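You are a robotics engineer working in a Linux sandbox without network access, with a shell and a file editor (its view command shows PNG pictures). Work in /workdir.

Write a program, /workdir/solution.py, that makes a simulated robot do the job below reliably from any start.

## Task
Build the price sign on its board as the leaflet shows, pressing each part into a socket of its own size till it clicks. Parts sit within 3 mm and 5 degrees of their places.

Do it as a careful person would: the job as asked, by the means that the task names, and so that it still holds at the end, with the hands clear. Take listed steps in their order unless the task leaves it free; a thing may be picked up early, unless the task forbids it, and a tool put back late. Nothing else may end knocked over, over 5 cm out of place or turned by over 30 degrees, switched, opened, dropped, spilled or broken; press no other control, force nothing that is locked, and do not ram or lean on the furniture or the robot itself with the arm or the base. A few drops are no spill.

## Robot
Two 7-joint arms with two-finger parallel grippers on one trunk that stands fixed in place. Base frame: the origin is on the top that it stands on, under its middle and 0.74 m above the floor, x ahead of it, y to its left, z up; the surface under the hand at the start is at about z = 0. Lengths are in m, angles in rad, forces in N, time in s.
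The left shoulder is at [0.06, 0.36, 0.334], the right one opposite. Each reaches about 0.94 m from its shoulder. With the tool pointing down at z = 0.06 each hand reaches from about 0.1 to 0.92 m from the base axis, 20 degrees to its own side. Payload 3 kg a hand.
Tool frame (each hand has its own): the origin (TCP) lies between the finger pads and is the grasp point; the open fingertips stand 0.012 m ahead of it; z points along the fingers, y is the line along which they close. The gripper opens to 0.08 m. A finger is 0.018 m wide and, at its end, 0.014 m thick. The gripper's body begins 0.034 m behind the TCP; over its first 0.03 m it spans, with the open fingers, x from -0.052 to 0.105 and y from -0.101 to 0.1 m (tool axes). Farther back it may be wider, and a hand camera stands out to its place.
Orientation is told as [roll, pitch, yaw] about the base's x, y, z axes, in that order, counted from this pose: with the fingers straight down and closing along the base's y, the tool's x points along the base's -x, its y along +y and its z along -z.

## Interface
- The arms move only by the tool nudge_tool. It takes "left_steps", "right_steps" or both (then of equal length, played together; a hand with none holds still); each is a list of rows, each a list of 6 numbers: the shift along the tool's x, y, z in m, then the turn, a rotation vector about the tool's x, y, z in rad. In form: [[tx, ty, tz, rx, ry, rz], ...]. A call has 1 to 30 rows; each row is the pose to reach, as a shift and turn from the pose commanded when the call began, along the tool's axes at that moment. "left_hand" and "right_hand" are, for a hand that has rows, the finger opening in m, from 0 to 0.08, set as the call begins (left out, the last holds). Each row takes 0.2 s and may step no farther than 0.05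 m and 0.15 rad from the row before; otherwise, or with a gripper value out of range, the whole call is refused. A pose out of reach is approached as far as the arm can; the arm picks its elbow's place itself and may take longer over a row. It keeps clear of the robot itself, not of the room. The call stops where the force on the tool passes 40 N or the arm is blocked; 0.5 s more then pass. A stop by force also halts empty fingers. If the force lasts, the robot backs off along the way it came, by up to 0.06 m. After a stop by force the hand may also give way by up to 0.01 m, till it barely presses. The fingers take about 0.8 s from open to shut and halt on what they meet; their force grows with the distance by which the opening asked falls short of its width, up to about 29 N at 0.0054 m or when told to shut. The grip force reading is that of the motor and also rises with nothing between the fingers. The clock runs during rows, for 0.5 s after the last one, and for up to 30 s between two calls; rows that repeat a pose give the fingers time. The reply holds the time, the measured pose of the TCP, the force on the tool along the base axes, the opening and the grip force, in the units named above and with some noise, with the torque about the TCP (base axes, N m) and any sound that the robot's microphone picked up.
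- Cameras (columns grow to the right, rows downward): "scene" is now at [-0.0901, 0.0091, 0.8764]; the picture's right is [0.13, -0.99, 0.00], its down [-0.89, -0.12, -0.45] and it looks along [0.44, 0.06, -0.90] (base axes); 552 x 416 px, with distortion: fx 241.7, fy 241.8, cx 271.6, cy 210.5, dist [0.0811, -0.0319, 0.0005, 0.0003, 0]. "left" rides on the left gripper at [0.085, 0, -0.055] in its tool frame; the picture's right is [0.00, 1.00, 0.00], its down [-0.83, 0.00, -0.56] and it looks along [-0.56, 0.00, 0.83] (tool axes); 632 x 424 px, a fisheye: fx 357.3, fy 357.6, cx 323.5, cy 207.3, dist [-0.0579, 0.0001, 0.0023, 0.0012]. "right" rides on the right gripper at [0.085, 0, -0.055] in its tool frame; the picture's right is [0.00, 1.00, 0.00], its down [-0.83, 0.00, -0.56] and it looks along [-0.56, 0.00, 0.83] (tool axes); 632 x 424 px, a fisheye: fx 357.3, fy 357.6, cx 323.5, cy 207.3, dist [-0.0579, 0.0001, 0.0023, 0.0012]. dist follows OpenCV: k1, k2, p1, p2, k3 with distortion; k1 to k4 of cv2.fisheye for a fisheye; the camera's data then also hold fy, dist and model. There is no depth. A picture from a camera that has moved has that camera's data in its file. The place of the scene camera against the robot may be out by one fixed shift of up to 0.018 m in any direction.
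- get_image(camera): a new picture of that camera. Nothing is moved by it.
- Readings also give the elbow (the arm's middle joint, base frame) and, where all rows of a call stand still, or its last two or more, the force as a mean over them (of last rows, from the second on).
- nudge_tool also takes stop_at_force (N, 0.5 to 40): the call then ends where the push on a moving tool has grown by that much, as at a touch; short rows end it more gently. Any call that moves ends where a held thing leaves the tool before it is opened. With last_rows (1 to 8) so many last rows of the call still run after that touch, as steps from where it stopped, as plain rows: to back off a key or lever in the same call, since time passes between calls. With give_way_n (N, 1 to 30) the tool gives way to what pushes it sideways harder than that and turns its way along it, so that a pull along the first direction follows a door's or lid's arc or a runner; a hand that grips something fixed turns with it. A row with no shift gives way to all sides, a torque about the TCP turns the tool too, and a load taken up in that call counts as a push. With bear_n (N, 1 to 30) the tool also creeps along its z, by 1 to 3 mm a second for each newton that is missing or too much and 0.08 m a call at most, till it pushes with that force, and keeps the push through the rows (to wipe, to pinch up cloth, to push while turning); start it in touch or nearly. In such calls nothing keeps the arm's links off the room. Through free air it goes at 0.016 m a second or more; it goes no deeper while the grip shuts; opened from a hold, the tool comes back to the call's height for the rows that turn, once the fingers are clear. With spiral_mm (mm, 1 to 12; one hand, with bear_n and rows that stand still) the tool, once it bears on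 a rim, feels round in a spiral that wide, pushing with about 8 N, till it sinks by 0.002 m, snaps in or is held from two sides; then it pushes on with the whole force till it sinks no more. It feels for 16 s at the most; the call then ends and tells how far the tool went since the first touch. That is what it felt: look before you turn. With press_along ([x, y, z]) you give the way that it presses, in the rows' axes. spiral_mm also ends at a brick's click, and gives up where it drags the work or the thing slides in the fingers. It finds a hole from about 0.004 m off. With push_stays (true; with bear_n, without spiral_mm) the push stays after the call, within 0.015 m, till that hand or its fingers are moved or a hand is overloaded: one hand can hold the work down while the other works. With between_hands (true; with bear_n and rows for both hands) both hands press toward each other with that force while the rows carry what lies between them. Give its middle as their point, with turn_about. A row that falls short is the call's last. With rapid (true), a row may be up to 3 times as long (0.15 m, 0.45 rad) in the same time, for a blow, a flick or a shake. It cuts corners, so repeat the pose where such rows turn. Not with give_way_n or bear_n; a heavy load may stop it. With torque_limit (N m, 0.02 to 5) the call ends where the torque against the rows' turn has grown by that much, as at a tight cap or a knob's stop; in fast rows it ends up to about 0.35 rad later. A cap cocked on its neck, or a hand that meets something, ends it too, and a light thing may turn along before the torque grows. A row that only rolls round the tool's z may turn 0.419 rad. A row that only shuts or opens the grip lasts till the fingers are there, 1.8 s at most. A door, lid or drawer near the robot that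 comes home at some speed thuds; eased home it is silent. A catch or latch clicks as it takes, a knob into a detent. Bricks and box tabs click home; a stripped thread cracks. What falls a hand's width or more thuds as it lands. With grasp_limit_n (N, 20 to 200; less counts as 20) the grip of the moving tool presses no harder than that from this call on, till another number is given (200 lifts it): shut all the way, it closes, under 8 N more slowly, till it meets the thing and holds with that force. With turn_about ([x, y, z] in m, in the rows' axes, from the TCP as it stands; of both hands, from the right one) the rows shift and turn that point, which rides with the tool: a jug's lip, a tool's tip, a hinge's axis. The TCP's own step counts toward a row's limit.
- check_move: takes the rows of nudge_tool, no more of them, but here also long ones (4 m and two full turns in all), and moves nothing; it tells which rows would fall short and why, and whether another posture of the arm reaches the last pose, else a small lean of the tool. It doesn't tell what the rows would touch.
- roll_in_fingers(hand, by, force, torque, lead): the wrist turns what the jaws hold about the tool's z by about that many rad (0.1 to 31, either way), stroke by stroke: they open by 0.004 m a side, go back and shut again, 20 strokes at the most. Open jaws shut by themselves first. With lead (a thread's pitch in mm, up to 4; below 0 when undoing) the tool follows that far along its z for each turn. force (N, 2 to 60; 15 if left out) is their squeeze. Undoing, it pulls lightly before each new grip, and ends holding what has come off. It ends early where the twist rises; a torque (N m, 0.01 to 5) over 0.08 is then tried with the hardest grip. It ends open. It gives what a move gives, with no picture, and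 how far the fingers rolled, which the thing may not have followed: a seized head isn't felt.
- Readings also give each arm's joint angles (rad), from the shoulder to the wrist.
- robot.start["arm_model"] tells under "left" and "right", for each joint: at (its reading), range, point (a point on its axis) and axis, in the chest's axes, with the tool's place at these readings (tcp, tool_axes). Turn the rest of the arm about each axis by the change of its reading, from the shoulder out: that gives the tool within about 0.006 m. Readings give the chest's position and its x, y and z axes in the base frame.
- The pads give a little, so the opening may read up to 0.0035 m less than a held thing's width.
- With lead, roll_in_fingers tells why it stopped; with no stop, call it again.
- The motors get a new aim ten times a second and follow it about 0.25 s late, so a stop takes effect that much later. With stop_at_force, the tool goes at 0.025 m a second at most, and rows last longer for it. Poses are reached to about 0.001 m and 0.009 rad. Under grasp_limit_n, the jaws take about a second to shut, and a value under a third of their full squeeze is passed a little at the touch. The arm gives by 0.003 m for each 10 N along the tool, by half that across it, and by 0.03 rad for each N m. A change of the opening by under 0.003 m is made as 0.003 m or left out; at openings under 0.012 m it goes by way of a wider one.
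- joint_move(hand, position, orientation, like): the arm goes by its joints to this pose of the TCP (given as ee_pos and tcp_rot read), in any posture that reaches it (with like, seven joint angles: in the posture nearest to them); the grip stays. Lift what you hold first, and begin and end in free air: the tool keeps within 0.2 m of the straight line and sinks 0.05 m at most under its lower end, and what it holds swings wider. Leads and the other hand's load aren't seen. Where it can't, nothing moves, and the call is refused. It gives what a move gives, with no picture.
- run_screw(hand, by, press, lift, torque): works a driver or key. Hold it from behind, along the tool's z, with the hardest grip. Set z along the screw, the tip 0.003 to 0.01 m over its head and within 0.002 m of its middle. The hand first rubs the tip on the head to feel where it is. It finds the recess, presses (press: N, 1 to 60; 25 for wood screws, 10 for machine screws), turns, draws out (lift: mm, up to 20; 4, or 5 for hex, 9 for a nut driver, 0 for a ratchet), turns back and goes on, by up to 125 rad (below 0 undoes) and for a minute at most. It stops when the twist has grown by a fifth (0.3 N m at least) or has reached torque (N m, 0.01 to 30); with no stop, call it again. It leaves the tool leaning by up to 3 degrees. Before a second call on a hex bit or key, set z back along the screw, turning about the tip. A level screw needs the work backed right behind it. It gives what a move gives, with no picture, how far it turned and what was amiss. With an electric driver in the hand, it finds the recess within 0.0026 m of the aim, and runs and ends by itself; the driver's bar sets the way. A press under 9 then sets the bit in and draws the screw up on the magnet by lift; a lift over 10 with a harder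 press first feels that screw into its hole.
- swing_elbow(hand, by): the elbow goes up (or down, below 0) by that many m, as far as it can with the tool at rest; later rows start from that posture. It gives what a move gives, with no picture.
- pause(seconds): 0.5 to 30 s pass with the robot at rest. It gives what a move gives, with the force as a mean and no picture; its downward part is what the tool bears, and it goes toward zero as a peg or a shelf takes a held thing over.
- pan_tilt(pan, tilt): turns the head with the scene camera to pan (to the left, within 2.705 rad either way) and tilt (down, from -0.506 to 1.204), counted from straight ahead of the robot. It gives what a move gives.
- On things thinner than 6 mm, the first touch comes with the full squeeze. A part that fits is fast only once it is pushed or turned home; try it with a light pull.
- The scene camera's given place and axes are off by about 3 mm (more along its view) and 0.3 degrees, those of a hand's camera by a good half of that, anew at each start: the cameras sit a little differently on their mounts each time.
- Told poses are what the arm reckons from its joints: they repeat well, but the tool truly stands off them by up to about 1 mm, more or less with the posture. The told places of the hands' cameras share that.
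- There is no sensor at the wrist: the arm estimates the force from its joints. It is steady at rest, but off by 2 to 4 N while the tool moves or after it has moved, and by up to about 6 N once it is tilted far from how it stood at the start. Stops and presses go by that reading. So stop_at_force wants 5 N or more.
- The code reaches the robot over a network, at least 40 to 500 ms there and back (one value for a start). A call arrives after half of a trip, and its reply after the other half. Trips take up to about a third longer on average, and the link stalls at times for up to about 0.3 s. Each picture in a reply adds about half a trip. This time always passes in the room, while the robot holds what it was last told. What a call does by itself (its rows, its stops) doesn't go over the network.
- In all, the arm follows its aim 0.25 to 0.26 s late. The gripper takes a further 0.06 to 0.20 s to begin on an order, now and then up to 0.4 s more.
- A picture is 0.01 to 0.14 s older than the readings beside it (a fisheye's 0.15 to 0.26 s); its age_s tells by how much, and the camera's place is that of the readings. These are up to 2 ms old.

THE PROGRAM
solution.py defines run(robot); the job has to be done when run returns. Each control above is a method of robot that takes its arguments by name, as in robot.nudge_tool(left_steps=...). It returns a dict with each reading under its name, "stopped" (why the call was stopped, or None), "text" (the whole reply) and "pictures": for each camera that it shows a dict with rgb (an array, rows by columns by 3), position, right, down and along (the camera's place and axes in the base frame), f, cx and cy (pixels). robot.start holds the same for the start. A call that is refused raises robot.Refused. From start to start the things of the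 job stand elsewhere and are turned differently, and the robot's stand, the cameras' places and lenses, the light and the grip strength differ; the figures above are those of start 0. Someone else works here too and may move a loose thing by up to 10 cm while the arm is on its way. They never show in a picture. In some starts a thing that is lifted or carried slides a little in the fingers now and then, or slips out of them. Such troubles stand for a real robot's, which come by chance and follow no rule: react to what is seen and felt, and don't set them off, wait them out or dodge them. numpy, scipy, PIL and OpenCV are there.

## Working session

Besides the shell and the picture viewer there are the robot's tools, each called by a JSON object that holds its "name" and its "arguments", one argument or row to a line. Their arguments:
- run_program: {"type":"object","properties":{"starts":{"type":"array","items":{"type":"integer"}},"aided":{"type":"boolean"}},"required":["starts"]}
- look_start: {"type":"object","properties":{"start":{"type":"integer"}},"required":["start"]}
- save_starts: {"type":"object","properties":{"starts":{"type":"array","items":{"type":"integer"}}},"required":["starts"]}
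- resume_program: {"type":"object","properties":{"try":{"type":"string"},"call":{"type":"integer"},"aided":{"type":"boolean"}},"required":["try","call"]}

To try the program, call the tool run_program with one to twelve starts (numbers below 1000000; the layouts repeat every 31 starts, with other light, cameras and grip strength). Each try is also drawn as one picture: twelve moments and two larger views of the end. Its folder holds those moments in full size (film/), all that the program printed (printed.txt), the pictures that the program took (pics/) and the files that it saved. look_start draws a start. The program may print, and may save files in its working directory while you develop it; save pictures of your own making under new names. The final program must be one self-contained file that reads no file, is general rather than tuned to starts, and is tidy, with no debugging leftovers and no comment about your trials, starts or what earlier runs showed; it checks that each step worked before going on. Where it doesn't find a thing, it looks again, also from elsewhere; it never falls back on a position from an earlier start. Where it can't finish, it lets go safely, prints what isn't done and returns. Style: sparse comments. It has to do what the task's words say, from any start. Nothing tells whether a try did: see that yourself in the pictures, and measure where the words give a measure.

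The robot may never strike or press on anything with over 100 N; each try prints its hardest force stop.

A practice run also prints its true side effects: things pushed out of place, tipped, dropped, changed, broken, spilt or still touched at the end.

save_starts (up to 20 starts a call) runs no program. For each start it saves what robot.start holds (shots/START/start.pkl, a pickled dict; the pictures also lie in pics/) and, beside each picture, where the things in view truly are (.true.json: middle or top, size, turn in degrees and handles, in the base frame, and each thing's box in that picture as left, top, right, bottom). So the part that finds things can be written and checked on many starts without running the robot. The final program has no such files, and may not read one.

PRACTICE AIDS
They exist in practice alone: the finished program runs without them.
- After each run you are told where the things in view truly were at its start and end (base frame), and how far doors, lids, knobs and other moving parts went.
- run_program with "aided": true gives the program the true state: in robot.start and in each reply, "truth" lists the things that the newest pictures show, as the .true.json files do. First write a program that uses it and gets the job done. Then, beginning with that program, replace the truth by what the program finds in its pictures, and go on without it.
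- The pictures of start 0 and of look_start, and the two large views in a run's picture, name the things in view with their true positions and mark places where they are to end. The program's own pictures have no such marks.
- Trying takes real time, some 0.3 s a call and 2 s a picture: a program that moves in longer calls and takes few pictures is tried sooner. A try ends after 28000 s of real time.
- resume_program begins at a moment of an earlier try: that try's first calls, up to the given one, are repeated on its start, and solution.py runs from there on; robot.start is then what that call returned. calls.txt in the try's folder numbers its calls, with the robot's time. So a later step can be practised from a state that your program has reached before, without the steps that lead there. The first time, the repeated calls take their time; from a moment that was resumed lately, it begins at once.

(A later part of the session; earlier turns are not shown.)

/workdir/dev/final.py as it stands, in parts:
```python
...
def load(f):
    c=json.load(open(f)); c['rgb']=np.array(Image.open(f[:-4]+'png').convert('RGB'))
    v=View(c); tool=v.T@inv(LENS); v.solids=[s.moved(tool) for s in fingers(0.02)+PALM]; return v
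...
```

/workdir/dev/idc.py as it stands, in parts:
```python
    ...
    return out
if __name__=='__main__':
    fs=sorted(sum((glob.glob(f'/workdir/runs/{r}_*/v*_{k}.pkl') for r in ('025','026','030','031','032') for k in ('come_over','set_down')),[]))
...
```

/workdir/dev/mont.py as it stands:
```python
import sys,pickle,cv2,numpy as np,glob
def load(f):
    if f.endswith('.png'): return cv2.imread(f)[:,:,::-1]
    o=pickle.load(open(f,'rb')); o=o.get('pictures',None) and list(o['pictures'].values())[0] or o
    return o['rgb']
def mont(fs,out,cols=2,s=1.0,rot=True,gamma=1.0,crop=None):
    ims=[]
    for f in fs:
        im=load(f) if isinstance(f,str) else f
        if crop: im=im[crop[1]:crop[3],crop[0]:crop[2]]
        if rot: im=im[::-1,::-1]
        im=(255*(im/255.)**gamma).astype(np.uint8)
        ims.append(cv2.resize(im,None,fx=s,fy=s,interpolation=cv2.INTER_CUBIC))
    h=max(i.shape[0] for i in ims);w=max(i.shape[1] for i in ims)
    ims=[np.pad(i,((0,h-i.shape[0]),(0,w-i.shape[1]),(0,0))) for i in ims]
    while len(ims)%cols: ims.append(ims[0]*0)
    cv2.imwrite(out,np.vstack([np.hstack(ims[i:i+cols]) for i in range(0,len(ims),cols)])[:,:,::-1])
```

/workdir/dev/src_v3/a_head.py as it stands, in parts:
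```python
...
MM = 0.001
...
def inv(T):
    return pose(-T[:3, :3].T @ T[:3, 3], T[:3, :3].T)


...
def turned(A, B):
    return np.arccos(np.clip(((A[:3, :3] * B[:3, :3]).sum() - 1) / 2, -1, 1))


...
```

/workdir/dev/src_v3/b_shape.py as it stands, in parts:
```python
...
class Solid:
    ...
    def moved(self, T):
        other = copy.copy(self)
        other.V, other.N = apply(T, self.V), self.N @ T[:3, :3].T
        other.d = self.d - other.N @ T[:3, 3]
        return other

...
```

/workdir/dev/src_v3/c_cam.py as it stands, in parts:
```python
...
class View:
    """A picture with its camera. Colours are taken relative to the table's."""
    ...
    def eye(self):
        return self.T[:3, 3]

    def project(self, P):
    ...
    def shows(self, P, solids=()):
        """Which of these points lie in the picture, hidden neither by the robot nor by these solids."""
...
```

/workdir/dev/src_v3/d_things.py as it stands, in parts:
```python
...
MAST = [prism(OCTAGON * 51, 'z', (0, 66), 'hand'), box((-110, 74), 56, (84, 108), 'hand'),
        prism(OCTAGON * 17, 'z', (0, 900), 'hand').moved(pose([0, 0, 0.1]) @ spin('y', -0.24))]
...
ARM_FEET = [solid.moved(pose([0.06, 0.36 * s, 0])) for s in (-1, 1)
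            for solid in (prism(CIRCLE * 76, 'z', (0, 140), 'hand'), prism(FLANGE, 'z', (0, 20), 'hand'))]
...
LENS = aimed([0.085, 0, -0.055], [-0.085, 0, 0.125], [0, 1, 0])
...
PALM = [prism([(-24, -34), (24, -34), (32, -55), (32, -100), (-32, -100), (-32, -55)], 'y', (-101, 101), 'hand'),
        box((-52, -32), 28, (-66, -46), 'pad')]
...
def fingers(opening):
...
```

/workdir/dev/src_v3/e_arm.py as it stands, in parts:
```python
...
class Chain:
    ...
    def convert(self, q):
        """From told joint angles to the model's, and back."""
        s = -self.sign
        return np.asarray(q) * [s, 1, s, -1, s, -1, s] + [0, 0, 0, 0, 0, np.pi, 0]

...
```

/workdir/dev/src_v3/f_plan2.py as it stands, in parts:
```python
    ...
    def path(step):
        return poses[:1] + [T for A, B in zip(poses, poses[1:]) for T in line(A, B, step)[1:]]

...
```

View /workdir/dev/m0.png

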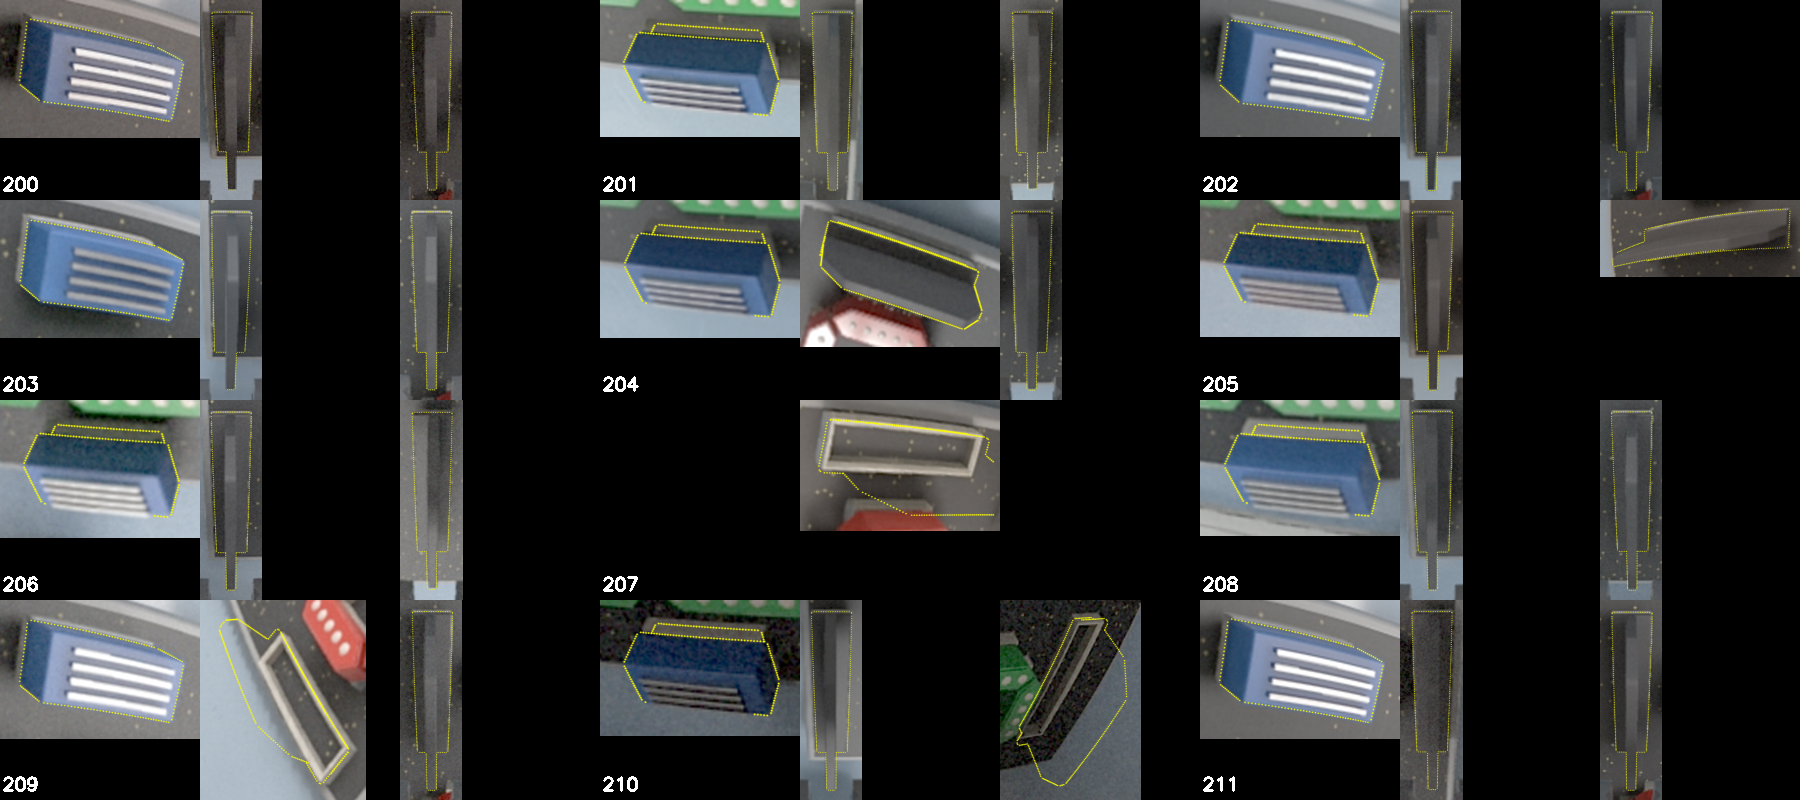

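```bash
cd /workdir/dev; cat > last.py <<'E'
import sys,glob,os,cv2,numpy as np
ims=[]
for a in sys.argv[1:]:
    run,ks=a.split(':')
    fs=sorted(glob.glob(f'/workdir/runs/{run}/pics/*.png'),key=lambda f:int(os.path.basename(f).split('_')[0]))
    for k in map(int,ks.split(',')):
        im=(255*(cv2.imread(fs[-k])/255)**0.55).astype(np.uint8); cv2.putText(im,f'{run[-3:]} -{k}',(5,20),0,0.7,(0,255,255),2); ims.append(cv2.resize(im,None,fx=0.8,fy=0.8,interpolation=cv2.INTER_AREA))
while len(ims)%3: ims.append(ims[0]*0)
cv2.imwrite('m0.png',np.vstack([np.hstack(ims[i:i+3]) for i in range(0,len(ims),3)]))
E
python3 last.py 033_start207:1,4,11 033_start209:1,2,9 033_start210:1,3,7
```

```text
(no output)
```

View /workdir/dev/m0.png

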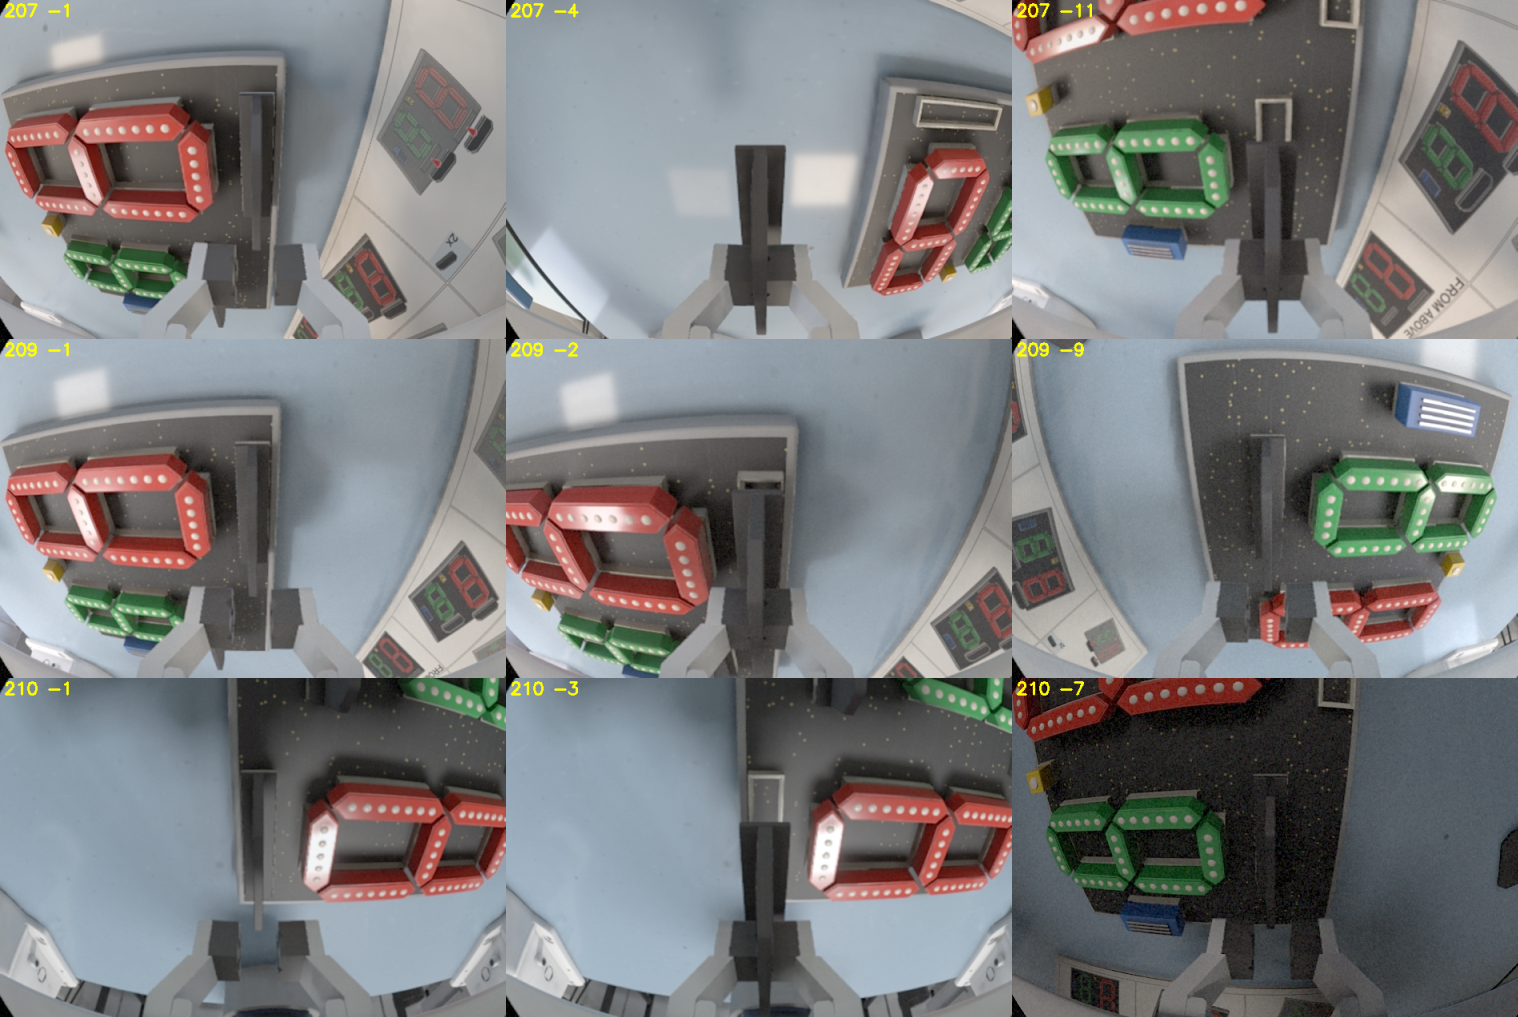

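```bash
cd /workdir/dev; export OMP_NUM_THREADS=1; python3 - <<'E'
from common import *
for run in sorted(glob.glob('/workdir/runs/026_*')+glob.glob('/workdir/runs/03[12]_*')+glob.glob('/workdir/runs/024_*')+glob.glob('/workdir/runs/022_*')):
    fs=sorted(glob.glob(run+'/v*_confirm.pkl')); 
    if not fs: continue
    f0=sorted(glob.glob(run+'/v*_come_over.pkl')+glob.glob(run+'/v*_shift_board.pkl'))[0]
    B=[pickle.load(open(f,'rb'))['board'] for f in [f0]+fs]
    P=np.array([b[:2,3] for b in B])/MM; st=np.linalg.norm(np.diff(P,axis=0),axis=1)
    sh=[l.strip()[:70] for l in open(run+'/log.txt') if 'roomier' in l and 'None' not in l]
    tot=np.linalg.norm(P[-1]-P[0])
    if tot>6 or sh: print(run[14:],'total %.0f'%tot,'turn %.0f'%np.degrees(turned(B[0],B[-1])),'steps>3:',st[st>3].round().tolist(),sh)
E
```

```text
024_start26 total 18 turn 0 steps>3: [37.0, 24.0] ['# roomier_board (4.0s) [ 0.03 -0.02  0.  ]', '# roomier_board (1.6s) [ 0.01 -0.02  0.  ]']
026_start33 total 6 turn 2 steps>3: [] []
026_start38 total 11 turn 2 steps>3: [] []
026_start45 total 19 turn 1 steps>3: [22.0] ['# roomier_board (0.4s) [0.02 0.   0.  ]']
031_start62 total 36 turn 0 steps>3: [37.0] ['# roomier_board (1.4s) [0.04 0.   0.  ]']
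031_start71 total 24 turn 11 steps>3: [22.0] ['# roomier_board (10.0s) [ 0.02 -0.01 -0.2 ]']
031_start73 total 34 turn 1 steps>3: [37.0] ['# roomier_board (1.2s) [0.04 0.   0.  ]']
031_start88 total 35 turn 1 steps>3: [35.0] ['# roomier_board (4.9s) [ 0.03 -0.02  0.  ]']
032_start105 total 6 turn 1 steps>3: [] []
032_start114 total 26 turn 0 steps>3: [22.0] ['# roomier_board (0.2s) [-0.01  0.02  0.  ]']
032_start98 total 7 turn 1 steps>3: [] []
```

{"name": "run_program", "arguments": {
  "starts": [212,213,214,215,216,217,218,219,220,221,222,223]
}}

```text
start 212: the program ran to its end; ended at 2798 s after 1301 calls; force stops 0; side effects: none; picture: runs/034_start212/film.png
truly, at the start (base frame, m): sign board middle [0.216, 0.003, 0.012], turned 17.0 degrees; short red bar middle [0.197, 0.221, 0.007], turned 139.0 degrees; short red bar middle [0.35, 0.313, 0.007], turned 98.0 degrees; short red bar middle [0.037, 0.191, 0.007], turned -53.0 degrees; long red bar middle [0.375, 0.399, 0.007], turned -84.0 degrees; long red bar middle [0.237, 0.407, 0.007], turned -69.0 degrees; long red bar middle [0.415, 0.291, 0.007], turned -99.0 degrees; long red bar middle [0.27, 0.278, 0.007], turned -140.0 degrees; short green bar middle [0.074, -0.162, 0.006], turned 36.0 degrees; short green bar middle [0.219, -0.411, 0.006], turned 102.0 degrees; short green bar middle [0.424, 0.031, 0.006], turned -81.0 degrees; long green bar middle [0.415, -0.309, 0.006], turned -1.0 degrees; long green bar middle [0.422, -0.035, 0.006], turned -109.0 degrees; long green bar middle [0.188, -0.191, 0.006], turned 18.0 degrees; long green bar middle [0.273, -0.349, 0.006], turned -62.0 degrees; yellow dot middle [0.274, 0.495, 0.007], turned 2.0 degrees
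truly, at the end (base frame, m): sign board middle [0.229, -0.029, 0.012], turned 16.0 degrees; short red bar middle [0.17, -0.061, 0.027], turned 16.0 degrees; short red bar middle [0.189, -0.126, 0.027], turned 16.0 degrees; short red bar middle [-0.059, 0.19, 0.007], turned -53.0 degrees; long red bar middle [0.186, -0.021, 0.027], turned 16.0 degrees; long red bar middle [0.135, -0.036, 0.027], turned -163.0 degrees; long red bar middle [0.154, -0.102, 0.027], turned -164.0 degrees; long red bar middle [0.206, -0.086, 0.027], turned -164.0 degrees; short green bar middle [0.263, 0.007, 0.027], turned -164.0 degrees; short green bar middle [0.293, -0.097, 0.027], turned -164.0 degrees; short green bar middle [0.278, -0.045, 0.027], turned 17.0 degrees; long green bar middle [0.307, -0.065, 0.027], turned 16.0 degrees; long green bar middle [0.249, -0.025, 0.027], turned 17.0 degrees; long green bar middle [0.264, -0.077, 0.027], turned -163.0 degrees; long green bar middle [0.291, -0.013, 0.027], turned 16.0 degrees; yellow dot middle [0.245, -0.11, 0.027], turned -74.0 degrees
Trying again: the fingers missed the short red bar
Trying again: no short red bar was found
Trying again: no short red bar was found
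Trying again: the fingers did not get hold of the short red bar
Trying again: the short red bar is not where it was
Trying again: no short red bar was found
Trying again: the long red bar slipped out
Trying again: no short red bar was found
Trying again: no short red bar was found
Trying again: no short red bar was found
Trying again: no short red bar was found
Not done: 1 x short red bar

start 213: the program ran to its end; ended at 1157 s after 665 calls; force stops 0; side effects: none; picture: runs/034_start213/film.png
truly, at the start (base frame, m): sign board middle [0.294, 0.075, 0.012], turned -90.0 degrees; short red bar middle [0.198, 0.282, 0.007], turned 64.0 degrees; short red bar middle [0.416, 0.26, 0.007], turned 14.0 degrees; short red bar middle [0.277, 0.367, 0.007], turned -18.0 degrees; long red bar middle [0.375, 0.437, 0.007], turned -112.0 degrees; long red bar middle [0.483, 0.175, 0.007], turned -98.0 degrees; long red bar middle [0.49, 0.277, 0.007], turned 123.0 degrees; long red bar middle [0.323, 0.25, 0.007], turned -85.0 degrees; short green bar middle [0.188, -0.272, 0.006], turned 115.0 degrees; short green bar middle [0.268, -0.267, 0.006], turned 64.0 degrees; short green bar middle [0.201, -0.085, 0.006], turned 86.0 degrees; long green bar middle [0.175, -0.197, 0.006], turned 61.0 degrees; long green bar middle [0.438, 0.108, 0.006], turned 25.0 degrees; long green bar middle [0.455, -0.092, 0.006], turned -155.0 degrees; long green bar middle [0.311, -0.117, 0.006], turned -17.0 degrees; yellow dot middle [0.508, 0.218, 0.007], turned 18.0 degrees
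truly, at the end (base frame, m): sign board middle [0.291, 0.073, 0.012], turned -89.0 degrees; short red bar middle [0.275, 0.139, 0.027], turned 91.0 degrees; short red bar middle [0.343, 0.141, 0.027], turned -88.0 degrees; short red bar middle [0.207, 0.138, 0.027], turned 91.0 degrees; long red bar middle [0.308, 0.167, 0.027], turned 92.0 degrees; long red bar middle [0.24, 0.165, 0.027], turned 91.0 degrees; long red bar middle [0.242, 0.111, 0.027], turned 92.0 degrees; long red bar middle [0.31, 0.113, 0.027], turned 91.0 degrees; short green bar middle [0.263, 0.031, 0.027], turned 91.0 degrees; short green bar middle [0.209, 0.03, 0.027], turned -88.0 degrees; short green bar middle [0.317, 0.032, 0.027], turned 91.0 degrees; long green bar middle [0.236, 0.008, 0.027], turned 91.0 degrees; long green bar middle [0.29, 0.009, 0.027], turned 91.0 degrees; long green bar middle [0.289, 0.053, 0.027], turned -88.0 degrees; long green bar middle [0.235, 0.052, 0.027], turned -89.0 degrees; blue driver middle [0.266, -0.028, 0.028], turned -88.0 degrees
The sign is built.

start 214: the program ran to its end; ended at 1188 s after 667 calls; force stops 0; side effects: none; picture: runs/034_start214/film.png
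truly, at the start (base frame, m): sign board middle [0.325, 0.2, 0.012], turned -90.0 degrees; short red bar middle [0.314, 0.583, 0.007], turned -31.0 degrees; short red bar middle [0.343, 0.382, 0.007], turned -23.0 degrees; short red bar middle [0.472, 0.518, 0.007], turned -75.0 degrees; long red bar middle [0.441, 0.401, 0.007], turned -143.0 degrees; long red bar middle [0.241, 0.477, 0.007], turned -1.0 degrees; long red bar middle [0.236, 0.569, 0.007], turned 109.0 degrees; short green bar middle [0.41, -0.067, 0.006], turned -5.0 degrees; short green bar middle [0.274, -0.054, 0.006], turned 58.0 degrees; short green bar middle [0.468, 0.001, 0.006], turned 89.0 degrees; long green bar middle [0.48, 0.302, 0.006], turned 172.0 degrees; long green bar middle [0.416, -0.173, 0.006], turned -106.0 degrees; long green bar middle [0.337, 0.0, 0.006], turned -144.0 degrees; long green bar middle [0.193, 0.214, 0.006], turned -162.0 degrees; yellow dot middle [0.457, 0.465, 0.007], turned -131.0 degrees; blue driver middle [0.178, -0.043, 0.01], turned -171.0 degrees
truly, at the end (base frame, m): sign board middle [0.323, 0.198, 0.012], turned -90.0 degrees; short red bar middle [0.309, 0.264, 0.027], turned -90.0 degrees; short red bar middle [0.241, 0.264, 0.027], turned 91.0 degrees; short red bar middle [0.377, 0.265, 0.027], turned -90.0 degrees; long red bar middle [0.343, 0.238, 0.027], turned 90.0 degrees; long red bar middle [0.275, 0.291, 0.027], turned 91.0 degrees; long red bar middle [0.343, 0.292, 0.027], turned 90.0 degrees; long red bar middle [0.275, 0.237, 0.027], turned 90.0 degrees; short green bar middle [0.294, 0.156, 0.027], turned 90.0 degrees; short green bar middle [0.24, 0.156, 0.027], turned 90.0 degrees; short green bar middle [0.348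, 0.157, 0.027], turned 91.0 degrees; long green bar middle [0.321, 0.134, 0.027], turned 90.0 degrees; long green bar middle [0.321, 0.178, 0.027], turned -90.0 degrees; long green bar middle [0.267, 0.134, 0.027], turned -90.0 degrees; long green bar middle [0.267, 0.178, 0.027], turned 91.0 degrees; yellow dot middle [0.241, 0.206, 0.027], turned -180.0 degrees
Trying again: the blue driver is not where it was
The sign is built.

start 215: the program ran to its end; ended at 1117 s after 652 calls; force stops 0; side effects: none; picture: runs/034_start215/film.png
truly, at the start (base frame, m): sign board middle [0.325, 0.0, 0.012], turned -90.0 degrees; short red bar middle [0.365, 0.296, 0.007], turned -99.0 degrees; short red bar middle [0.367, 0.191, 0.007], turned 82.0 degrees; short red bar middle [0.276, 0.177, 0.007], turned -138.0 degrees; long red bar middle [0.493, 0.185, 0.007], turned -23.0 degrees; long red bar middle [0.488, 0.073, 0.007], turned 34.0 degrees; long red bar middle [0.371, 0.408, 0.007], turned 54.0 degrees; long red bar middle [0.182, 0.295, 0.007], turned -19.0 degrees; short green bar middle [0.164, -0.015, 0.006], turned 41.0 degrees; short green bar middle [0.128, -0.077, 0.006], turned 94.0 degrees; short green bar middle [0.214, -0.169, 0.006], turned -22.0 degrees; long green bar middle [0.355, -0.341, 0.006], turned 126.0 degrees; long green bar middle [0.125, -0.223, 0.006], turned 40.0 degrees; long green bar middle [0.466, -0.144, 0.006], turned 22.0 degrees; long green bar middle [0.486, -0.225, 0.006], turned 176.0 degrees; yellow dot middle [0.249, 0.424, 0.007], turned 10.0 degrees
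truly, at the end (base frame, m): sign board middle [0.319, 0.002, 0.012], turned -90.0 degrees; short red bar middle [0.237, 0.068, 0.027], turned 90.0 degrees; short red bar middle [0.305, 0.068, 0.027], turned 90.0 degrees; short red bar middle [0.373, 0.068, 0.027], turned 91.0 degrees; long red bar middle [0.271, 0.041, 0.027], turned 90.0 degrees; long red bar middle [0.271, 0.095, 0.027], turned 90.0 degrees; long red bar middle [0.339, 0.041, 0.027], turned 90.0 degrees; long red bar middle [0.339, 0.095, 0.027], turned 90.0 degrees; short green bar middle [0.29, -0.04, 0.027], turned 90.0 degrees; short green bar middle [0.236, -0.04, 0.027], turned 90.0 degrees; short green bar middle [0.344, -0.04, 0.027], turned 90.0 degrees; long green bar middle [0.317, -0.062, 0.027], turned 90.0 degrees; long green bar middle [0.263, -0.018, 0.027], turned -90.0 degrees; long green bar middle [0.263, -0.062, 0.027], turned -90.0 degrees; long green bar middle [0.317, -0.018, 0.027], turned -90.0 degrees; yellow dot middle [0.237, 0.01, 0.027], turned 180.0 degrees
Trying again: the long red bar is not where it was
The sign is built.

start 216: the program ran to its end; ended at 1243 s after 645 calls; force stops 0; side effects: none; picture: runs/034_start216/film.png
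truly, at the start (base frame, m): sign board middle [0.325, 0.1, 0.012], turned -90.0 degrees; short red bar middle [0.337, 0.395, 0.007], turned -23.0 degrees; short red bar middle [0.175, 0.246, 0.007], turned 118.0 degrees; short red bar middle [0.46, 0.089, 0.007], turned -68.0 degrees; long red bar middle [0.155, 0.172, 0.007], turned 59.0 degrees; long red bar middle [0.322, 0.284, 0.007], turned -113.0 degrees; long red bar middle [0.273, 0.499, 0.007], turned -119.0 degrees; long red bar middle [0.43, 0.327, 0.007], turned 50.0 degrees; short green bar middle [0.174, 0.104, 0.006], turned -103.0 degrees; short green bar middle [0.296, -0.235, 0.006], turned 91.0 degrees; short green bar middle [0.202, -0.258, 0.006], turned -81.0 degrees; long green bar middle [0.409, -0.119, 0.006], turned -25.0 degrees; long green bar middle [0.266, -0.141, 0.006], turned 65.0 degrees; long green bar middle [0.396, -0.264, 0.006], turned 164.0 degrees; long green bar middle [0.462, -0.237, 0.006], turned -30.0 degrees; yellow dot middle [0.398, 0.258, 0.007], turned -82.0 degrees
truly, at the end (base frame, m): sign board middle [0.322, 0.1, 0.012], turned -90.0 degrees; short red bar middle [0.24, 0.165, 0.027], turned 91.0 degrees; short red bar middle [0.376, 0.166, 0.027], turned 90.0 degrees; short red bar middle [0.308, 0.165, 0.027], turned -89.0 degrees; long red bar middle [0.342, 0.139, 0.027], turned 91.0 degrees; long red bar middle [0.342, 0.193, 0.027], turned -89.0 degrees; long red bar middle [0.274, 0.192, 0.027], turned -90.0 degrees; long red bar middle [0.274, 0.138, 0.027], turned 90.0 degrees; short green bar middle [0.348, 0.058, 0.027], turned 91.0 degrees; short green bar middle [0.294, 0.057, 0.027], turned 91.0 degrees; short green bar middle [0.24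, 0.057, 0.027], turned 90.0 degrees; long green bar middle [0.321, 0.036, 0.027], turned 90.0 degrees; long green bar middle [0.267, 0.035, 0.027], turned -90.0 degrees; long green bar middle [0.267, 0.079, 0.027], turned -89.0 degrees; long green bar middle [0.321, 0.08, 0.027], turned -90.0 degrees; yellow dot middle [0.24, 0.107, 0.027], turned -179.0 degrees
Trying again: the short red bar slipped out
Trying again: the long red bar slipped out
The sign is built.

start 217: the program ran to its end; ended at 1040 s after 635 calls; force stops 0; side effects: none; picture: runs/034_start217/film.png
truly, at the start (base frame, m): sign board middle [0.252, 0.032, 0.012], turned -8.0 degrees; short red bar middle [0.265, 0.202, 0.007], turned 155.0 degrees; short red bar middle [0.541, 0.305, 0.007], turned 54.0 degrees; short red bar middle [0.506, 0.19, 0.007], turned -88.0 degrees; long red bar middle [0.456, 0.088, 0.007], turned -140.0 degrees; long red bar middle [0.201, 0.36, 0.007], turned -68.0 degrees; long red bar middle [0.366, -0.126, 0.007], turned 118.0 degrees; long red bar middle [0.315, 0.404, 0.007], turned -20.0 degrees; short green bar middle [0.574, -0.3, 0.006], turned -170.0 degrees; short green bar middle [0.385, -0.24, 0.006], turned 78.0 degrees; short green bar middle [0.326, -0.337, 0.006], turned 44.0 degrees; long green bar middle [0.463, 0.01, 0.006], turned 42.0 degrees; long green bar middle [0.314, -0.24, 0.006], turned 16.0 degrees; long green bar middle [0.218, -0.239, 0.006], turned -70.0 degrees; long green bar middle [0.452, -0.213, 0.006], turned 177.0 degrees; yellow dot middle [0.467, 0.171, 0.007], turned -159.0 degrees
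truly, at the end (base frame, m): sign board middle [0.286, 0.028, 0.012], turned -6.0 degrees; short red bar middle [0.218, 0.022, 0.027], turned -6.0 degrees; short red bar middle [0.226, 0.089, 0.027], turned 173.0 degrees; short red bar middle [0.211, -0.046, 0.027], turned -7.0 degrees; long red bar middle [0.242, -0.015, 0.027], turned 174.0 degrees; long red bar middle [0.188, -0.009, 0.027], turned -7.0 degrees; long red bar middle [0.249, 0.053, 0.027], turned 173.0 degrees; long red bar middle [0.195, 0.059, 0.027], turned 174.0 degrees; short green bar middle [0.318, -0.059, 0.027], turned 174.0 degrees; short green bar middle [0.324, -0.005, 0.027], turned 174.0 degrees; short green bar middle [0.33, 0.049, 0.027], turned 174.0 degrees; long green bar middle [0.343, -0.034, 0.027], turned -6.0 degrees; long green bar middle [0.349, 0.019, 0.027], turned 174.0 degrees; long green bar middle [0.305, 0.024, 0.027], turned 173.0 degrees; long green bar middle [0.299, -0.029, 0.027], turned 174.0 degrees; yellow dot middle [0.269, -0.052, 0.027], turned 84.0 degrees
The sign is built.

start 218: the program ran to its end; ended at 1082 s after 674 calls; force stops 2, the hardest at 40 N; side effects: none; picture: runs/034_start218/film.png
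truly, at the start (base frame, m): sign board middle [0.332, 0.01, 0.012], turned -90.0 degrees; short red bar middle [0.147, -0.024, 0.007], turned 156.0 degrees; short red bar middle [0.545, 0.265, 0.007], turned -82.0 degrees; short red bar middle [0.274, 0.198, 0.007], turned -65.0 degrees; long red bar middle [0.204, 0.31, 0.007], turned -69.0 degrees; long red bar middle [0.096, 0.127, 0.007], turned 79.0 degrees; long red bar middle [0.368, 0.277, 0.007], turned 117.0 degrees; long red bar middle [0.374, 0.431, 0.007], turned 119.0 degrees; short green bar middle [0.304, -0.231, 0.006], turned -62.0 degrees; short green bar middle [0.293, -0.314, 0.006], turned 101.0 degrees; short green bar middle [0.349, -0.42, 0.006], turned -54.0 degrees; long green bar middle [0.184, -0.143, 0.006], turned 152.0 degrees; long green bar middle [0.381, -0.166, 0.006], turned -151.0 degrees; long green bar middle [0.483, -0.09, 0.006], turned -100.0 degrees; long green bar middle [0.173, -0.265, 0.006], turned -151.0 degrees; yellow dot middle [0.454, 0.293, 0.007], turned -22.0 degrees
truly, at the end (base frame, m): sign board middle [0.29, 0.026, 0.012], turned -91.0 degrees; short red bar middle [0.277, 0.092, 0.027], turned 89.0 degrees; short red bar middle [0.209, 0.093, 0.027], turned 90.0 degrees; short red bar middle [0.345, 0.091, 0.027], turned 89.0 degrees; long red bar middle [0.243, 0.12, 0.027], turned 89.0 degrees; long red bar middle [0.311, 0.065, 0.027], turned -91.0 degrees; long red bar middle [0.243, 0.066, 0.027], turned 89.0 degrees; long red bar middle [0.311, 0.119, 0.027], turned 89.0 degrees; short green bar middle [0.315, -0.016, 0.027], turned 89.0 degrees; short green bar middle [0.261, -0.016, 0.027], turned 89.0 degrees; short green bar middle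 [0.207, -0.015, 0.027], turned 89.0 degrees; long green bar middle [0.288, 0.006, 0.027], turned -91.0 degrees; long green bar middle [0.288, -0.038, 0.027], turned -90.0 degrees; long green bar middle [0.234, -0.037, 0.027], turned -90.0 degrees; long green bar middle [0.234, 0.007, 0.027], turned -91.0 degrees; yellow dot middle [0.209, 0.035, 0.027], turned 179.0 degrees
Trying again: the board is not where it was
The sign is built.

start 219: the program ran to its end; ended at 1109 s after 665 calls; force stops 0; side effects: none; picture: runs/034_start219/film.png
truly, at the start (base frame, m): sign board middle [0.31, 0.11, 0.012], turned -90.0 degrees; short red bar middle [0.515, 0.36, 0.007], turned -47.0 degrees; short red bar middle [0.403, 0.447, 0.007], turned -95.0 degrees; short red bar middle [0.487, 0.134, 0.007], turned -165.0 degrees; long red bar middle [0.368, 0.335, 0.007], turned 173.0 degrees; long red bar middle [0.159, 0.256, 0.007], turned 82.0 degrees; long red bar middle [0.342, 0.499, 0.007], turned -157.0 degrees; long red bar middle [0.287, 0.324, 0.007], turned 43.0 degrees; short green bar middle [0.388, -0.09, 0.006], turned -156.0 degrees; short green bar middle [0.489, -0.194, 0.006], turned 95.0 degrees; short green bar middle [0.157, 0.114, 0.006], turned 66.0 degrees; long green bar middle [0.168, -0.141, 0.006], turned 26.0 degrees; long green bar middle [0.188, -0.217, 0.006], turned 161.0 degrees; long green bar middle [0.221, -0.08, 0.006], turned 88.0 degrees; long green bar middle [0.145, 0.046, 0.006], turned 85.0 degrees; yellow dot middle [0.5, 0.234, 0.007], turned -136.0 degrees
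truly, at the end (base frame, m): sign board middle [0.307, 0.111, 0.012], turned -90.0 degrees; short red bar middle [0.293, 0.177, 0.027], turned -90.0 degrees; short red bar middle [0.361, 0.177, 0.027], turned 90.0 degrees; short red bar middle [0.225, 0.176, 0.027], turned -90.0 degrees; long red bar middle [0.259, 0.15, 0.027], turned 90.0 degrees; long red bar middle [0.259, 0.204, 0.027], turned 90.0 degrees; long red bar middle [0.327, 0.15, 0.027], turned 91.0 degrees; long red bar middle [0.327, 0.204, 0.027], turned 90.0 degrees; short green bar middle [0.279, 0.069, 0.027], turned -90.0 degrees; short green bar middle [0.333, 0.069, 0.027], turned -90.0 degrees; short green bar middle [0.225, 0.068, 0.027], turned -90.0 degrees; long green bar middle [0.306, 0.047, 0.027], turned -90.0 degrees; long green bar middle [0.251, 0.091, 0.027], turned -90.0 degrees; long green bar middle [0.252, 0.047, 0.027], turned -90.0 degrees; long green bar middle [0.305, 0.091, 0.027], turned -90.0 degrees; yellow dot middle [0.225, 0.118, 0.027], turned -180.0 degrees
The sign is built.

start 220: the program ran to its end; ended at 1093 s after 686 calls; force stops 1, the hardest at 40 N; side effects: none; picture: runs/034_start220/film.png
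truly, at the start (base frame, m): sign board middle [0.325, 0.0, 0.012], turned -90.0 degrees; short red bar middle [0.15, 0.197, 0.007], turned -42.0 degrees; short red bar middle [0.319, 0.316, 0.007], turned -122.0 degrees; short red bar middle [0.303, 0.183, 0.007], turned 23.0 degrees; long red bar middle [0.487, 0.026, 0.007], turned 0.0 degrees; long red bar middle [0.562, 0.274, 0.007], turned -69.0 degrees; long red bar middle [0.435, 0.34, 0.007], turned -58.0 degrees; long red bar middle [0.382, 0.187, 0.007], turned 152.0 degrees; short green bar middle [0.463, -0.042, 0.006], turned -167.0 degrees; short green bar middle [0.316, -0.158, 0.006], turned -161.0 degrees; short green bar middle [0.415, -0.349, 0.006], turned -83.0 degrees; long green bar middle [0.18, -0.174, 0.006], turned 103.0 degrees; long green bar middle [0.49, -0.113, 0.006], turned 78.0 degrees; long green bar middle [0.313, -0.291, 0.006], turned -32.0 degrees; long green bar middle [0.368, -0.212, 0.006], turned -79.0 degrees; yellow dot middle [0.424, 0.275, 0.007], turned -74.0 degrees
truly, at the end (base frame, m): sign board middle [0.322, 0.005, 0.012], turned -90.0 degrees; short red bar middle [0.308, 0.071, 0.027], turned 90.0 degrees; short red bar middle [0.376, 0.071, 0.027], turned 90.0 degrees; short red bar middle [0.24, 0.072, 0.027], turned 90.0 degrees; long red bar middle [0.274, 0.044, 0.027], turned 90.0 degrees; long red bar middle [0.274, 0.098, 0.027], turned 90.0 degrees; long red bar middle [0.342, 0.044, 0.027], turned 90.0 degrees; long red bar middle [0.342, 0.098, 0.027], turned 90.0 degrees; short green bar middle [0.239, -0.036, 0.027], turned -90.0 degrees; short green bar middle [0.293, -0.037, 0.027], turned 90.0 degrees; short green bar middle [0.347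, -0.037, 0.027], turned -90.0 degrees; long green bar middle [0.32, -0.015, 0.027], turned -90.0 degrees; long green bar middle [0.266, -0.015, 0.027], turned -90.0 degrees; long green bar middle [0.32, -0.059, 0.027], turned 90.0 degrees; long green bar middle [0.266, -0.059, 0.027], turned -90.0 degrees; yellow dot middle [0.24, 0.014, 0.027], turned 0.0 degrees
The sign is built.

start 221: the program ran to its end; ended at 1195 s after 676 calls; force stops 6, the hardest at 40 N; side effects: none; picture: runs/034_start221/film.png
truly, at the start (base frame, m): sign board middle [0.295, 0.003, 0.012], turned -90.0 degrees; short red bar middle [0.288, 0.215, 0.007], turned -7.0 degrees; short red bar middle [0.148, 0.127, 0.007], turned 62.0 degrees; short red bar middle [0.459, -0.017, 0.007], turned 72.0 degrees; long red bar middle [0.366, 0.214, 0.007], turned -137.0 degrees; long red bar middle [0.068, 0.171, 0.007], turned -58.0 degrees; long red bar middle [0.447, 0.322, 0.007], turned -17.0 degrees; long red bar middle [0.497, 0.09, 0.007], turned 161.0 degrees; short green bar middle [0.293, -0.192, 0.006], turned -24.0 degrees; short green bar middle [0.464, -0.398, 0.006], turned 98.0 degrees; short green bar middle [0.266, -0.374, 0.006], turned 5.0 degrees; long green bar middle [0.09, -0.065, 0.006], turned -32.0 degrees; long green bar middle [0.439, -0.305, 0.006], turned -17.0 degrees; long green bar middle [0.437, -0.214, 0.006], turned -122.0 degrees; long green bar middle [0.457, -0.136, 0.006], turned 54.0 degrees; blue driver middle [0.361, -0.167, 0.01], turned 14.0 degrees
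truly, at the end (base frame, m): sign board middle [0.289, 0.003, 0.012], turned -89.0 degrees; short red bar middle [0.274, 0.069, 0.027], turned 91.0 degrees; short red bar middle [0.206, 0.069, 0.027], turned 90.0 degrees; short red bar middle [0.342, 0.07, 0.027], turned 90.0 degrees; long red bar middle [0.308, 0.096, 0.027], turned 91.0 degrees; long red bar middle [0.24, 0.096, 0.027], turned -89.0 degrees; long red bar middle [0.24, 0.042, 0.027], turned 91.0 degrees; long red bar middle [0.308, 0.042, 0.027], turned 90.0 degrees; short green bar middle [0.314, -0.039, 0.027], turned 91.0 degrees; short green bar middle [0.206, -0.039, 0.027], turned 91.0 degrees; short green bar middle [0.26, -0.039, 0.027], turned 90.0 degrees; long green bar middle [0.233, -0.017, 0.027], turned 91.0 degrees; long green bar middle [0.287, -0.061, 0.027], turned -90.0 degrees; long green bar middle [0.287, -0.017, 0.027], turned -89.0 degrees; long green bar middle [0.233, -0.061, 0.027], turned -89.0 degrees; yellow dot middle [0.207, 0.011, 0.027], turned 91.0 degrees
Trying again: the yellow dot did not go into its socket
Trying again: the yellow dot lies otherwise than it seemed
Trying again: the yellow dot lies otherwise than it seemed
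Trying again: the yellow dot lies otherwise than it seemed
Trying again: the yellow dot lies otherwise than it seemed
Trying again: the yellow dot lies otherwise than it seemed
Trying again: the yellow dot lies otherwise than it seemed
The sign is built.

start 222: the program ran to its end; ended at 1214 s after 697 calls; force stops 4, the hardest at 40 N; side effects: none; picture: runs/034_start222/film.png
truly, at the start (base frame, m): sign board middle [0.325, 0.0, 0.012], turned -90.0 degrees; short red bar middle [0.239, 0.321, 0.007], turned -7.0 degrees; short red bar middle [0.338, 0.389, 0.007], turned 4.0 degrees; short red bar middle [0.27, 0.278, 0.007], turned -5.0 degrees; long red bar middle [0.142, -0.051, 0.007], turned -121.0 degrees; long red bar middle [0.135, 0.044, 0.007], turned 84.0 degrees; long red bar middle [0.38, 0.165, 0.007], turned 122.0 degrees; long red bar middle [0.144, 0.18, 0.007], turned 148.0 degrees; short green bar middle [0.18, -0.128, 0.006], turned 26.0 degrees; short green bar middle [0.146, -0.435, 0.006], turned -147.0 degrees; short green bar middle [0.488, -0.067, 0.006], turned -157.0 degrees; long green bar middle [0.354, -0.305, 0.006], turned -27.0 degrees; long green bar middle [0.144, -0.199, 0.006], turned 127.0 degrees; long green bar middle [0.357, -0.233, 0.006], turned -22.0 degrees; long green bar middle [0.295, -0.304, 0.006], turned -169.0 degrees; yellow dot middle [0.343, 0.227, 0.007], turned -47.0 degrees
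truly, at the end (base frame, m): sign board middle [0.323, -0.003, 0.012], turned -90.0 degrees; short red bar middle [0.241, 0.063, 0.027], turned 91.0 degrees; short red bar middle [0.309, 0.063, 0.027], turned -90.0 degrees; short red bar middle [0.377, 0.063, 0.027], turned 90.0 degrees; long red bar middle [0.275, 0.09, 0.027], turned 90.0 degrees; long red bar middle [0.343, 0.09, 0.027], turned -90.0 degrees; long red bar middle [0.275, 0.036, 0.027], turned 90.0 degrees; long red bar middle [0.343, 0.036, 0.027], turned 90.0 degrees; short green bar middle [0.348, -0.045, 0.027], turned 90.0 degrees; short green bar middle [0.24, -0.045, 0.027], turned 90.0 degrees; short green bar middle [0.294, -0.045, 0.027], turned -90.0 degrees; long green bar middle [0.321, -0.067, 0.027], turned -90.0 degrees; long green bar middle [0.267, -0.023, 0.027], turned -90.0 degrees; long green bar middle [0.267, -0.067, 0.027], turned 90.0 degrees; long green bar middle [0.321, -0.023, 0.027], turned -90.0 degrees; yellow dot middle [0.241, 0.005, 0.027], turned -180.0 degrees
Trying again: the long red bar is not where it was
Trying again: the visor slipped out
The sign is built.

start 223: the program ran to its end; ended at 1365 s after 663 calls; force stops 1, the hardest at 40 N; side effects: none; picture: runs/034_start223/film.png
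truly, at the start (base frame, m): sign board middle [0.331, 0.024, 0.012], turned -91.0 degrees; short red bar middle [0.167, 0.174, 0.007], turned -141.0 degrees; short red bar middle [0.383, 0.212, 0.007], turned 154.0 degrees; short red bar middle [0.484, -0.081, 0.007], turned 58.0 degrees; long red bar middle [0.307, 0.354, 0.007], turned 152.0 degrees; long red bar middle [0.451, 0.2, 0.007], turned 14.0 degrees; long red bar middle [0.553, 0.296, 0.007], turned 159.0 degrees; long red bar middle [0.411, 0.318, 0.007], turned 46.0 degrees; short green bar middle [0.153, -0.133, 0.006], turned -67.0 degrees; short green bar middle [0.317, -0.194, 0.006], turned -7.0 degrees; short green bar middle [0.174, 0.054, 0.006], turned -118.0 degrees; long green bar middle [0.361, -0.325, 0.006], turned 83.0 degrees; long green bar middle [0.432, -0.388, 0.006], turned -101.0 degrees; long green bar middle [0.119, -0.06, 0.006], turned -76.0 degrees; long green bar middle [0.435, -0.289, 0.006], turned -10.0 degrees; yellow dot middle [0.18, 0.294, 0.007], turned 79.0 degrees
truly, at the end (base frame, m): sign board middle [0.326, 0.027, 0.012], turned -91.0 degrees; short red bar middle [0.381, 0.092, 0.027], turned 89.0 degrees; short red bar middle [0.245, 0.095, 0.027], turned 89.0 degrees; short red bar middle [0.313, 0.093, 0.027], turned 89.0 degrees; long red bar middle [0.278, 0.067, 0.027], turned 89.0 degrees; long red bar middle [0.346, 0.066, 0.027], turned 88.0 degrees; long red bar middle [0.347, 0.12, 0.027], turned 89.0 degrees; long red bar middle [0.28, 0.121, 0.027], turned -91.0 degrees; short green bar middle [0.35, -0.015, 0.027], turned 89.0 degrees; short green bar middle [0.242, -0.013, 0.027], turned 89.0 degrees; short green bar middle [0.296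, -0.014, 0.027], turned 88.0 degrees; long green bar middle [0.323, 0.007, 0.027], turned -91.0 degrees; long green bar middle [0.269, 0.008, 0.027], turned -91.0 degrees; long green bar middle [0.322, -0.037, 0.027], turned -91.0 degrees; long green bar middle [0.268, -0.036, 0.027], turned -91.0 degrees; yellow dot middle [0.244, 0.037, 0.027], turned 178.0 degrees
Trying again: the short red bar is not where it was
The sign is built.
```

```bash
cd /workdir/dev; export OMP_NUM_THREADS=1; cat > seeat.py <<'E'
# seeat.py RUN x y [lo hi max] : pictures of a clean run that show this point
from common import *
from PIL import Image
def load(f):
    c=json.load(open(f)); c['rgb']=np.array(Image.open(f[:-4]+'png').convert('RGB'))
    v=View(c); tool=v.T@inv(LENS); v.solids=[s.moved(tool) for s in fingers(0.08)+PALM]; return v
def num(f): return int(os.path.basename(f).split('_')[0])
if __name__=='__main__':
    fs=sorted(glob.glob(f'/workdir/runs/{sys.argv[1]}/pics/*.json'),key=num); p=np.array([[float(sys.argv[2]),float(sys.argv[3]),0.007]])
    lo,hi,mx=map(int,sys.argv[4:7]); ims=[]
    for f in fs:
        if not lo<=num(f)<=hi or 'scene' in f: continue
        v=load(f)
        if v.shows(p,MAST+ARM_FEET)[0] and np.linalg.norm(v.eye-p)<0.6:
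            im=(255*(v.rgb/255)**0.7).astype(np.uint8).copy(); cv2.circle(im,tuple(v.project(p)[0].astype(int)),25,(255,255,0),1); cv2.putText(im,str(num(f)),(5,20),0,0.7,(255,255,0),2); ims.append(cv2.resize(im,None,fx=0.7,fy=0.7,interpolation=cv2.INTER_AREA)); print(num(f),v.eye.round(2),end='; ')
    ims=ims[:mx]
    while len(ims)%3: ims.append(ims[0]*0)
    cv2.imwrite('m0.png',np.vstack([np.hstack(ims[i:i+3]) for i in range(0,len(ims),3)])[...,::-1])
E
python3 seeat.py 034_start212 -0.059 0.19 0 330 6
```

```text
5 [0.15 0.41 0.42]; 12 [0.15 0.13 0.42]; 16 [ 0.15 -0.15  0.42]; 42 [0.4  0.21 0.2 ]; 96 [0.47 0.31 0.19]; 123 [0.11 0.09 0.09]; 135 [0.07 0.12 0.3 ]; 139 [0.16 0.21 0.3 ]; 142 [0.12 0.05 0.3 ]; 157 [0.13 0.06 0.3 ]; 167 [0.17 0.22 0.3 ]; 229 [0.18 0.01 0.3 ]; 233 [0.39 0.35 0.22]; 257 [0.21 0.27 0.3 ]; 
```

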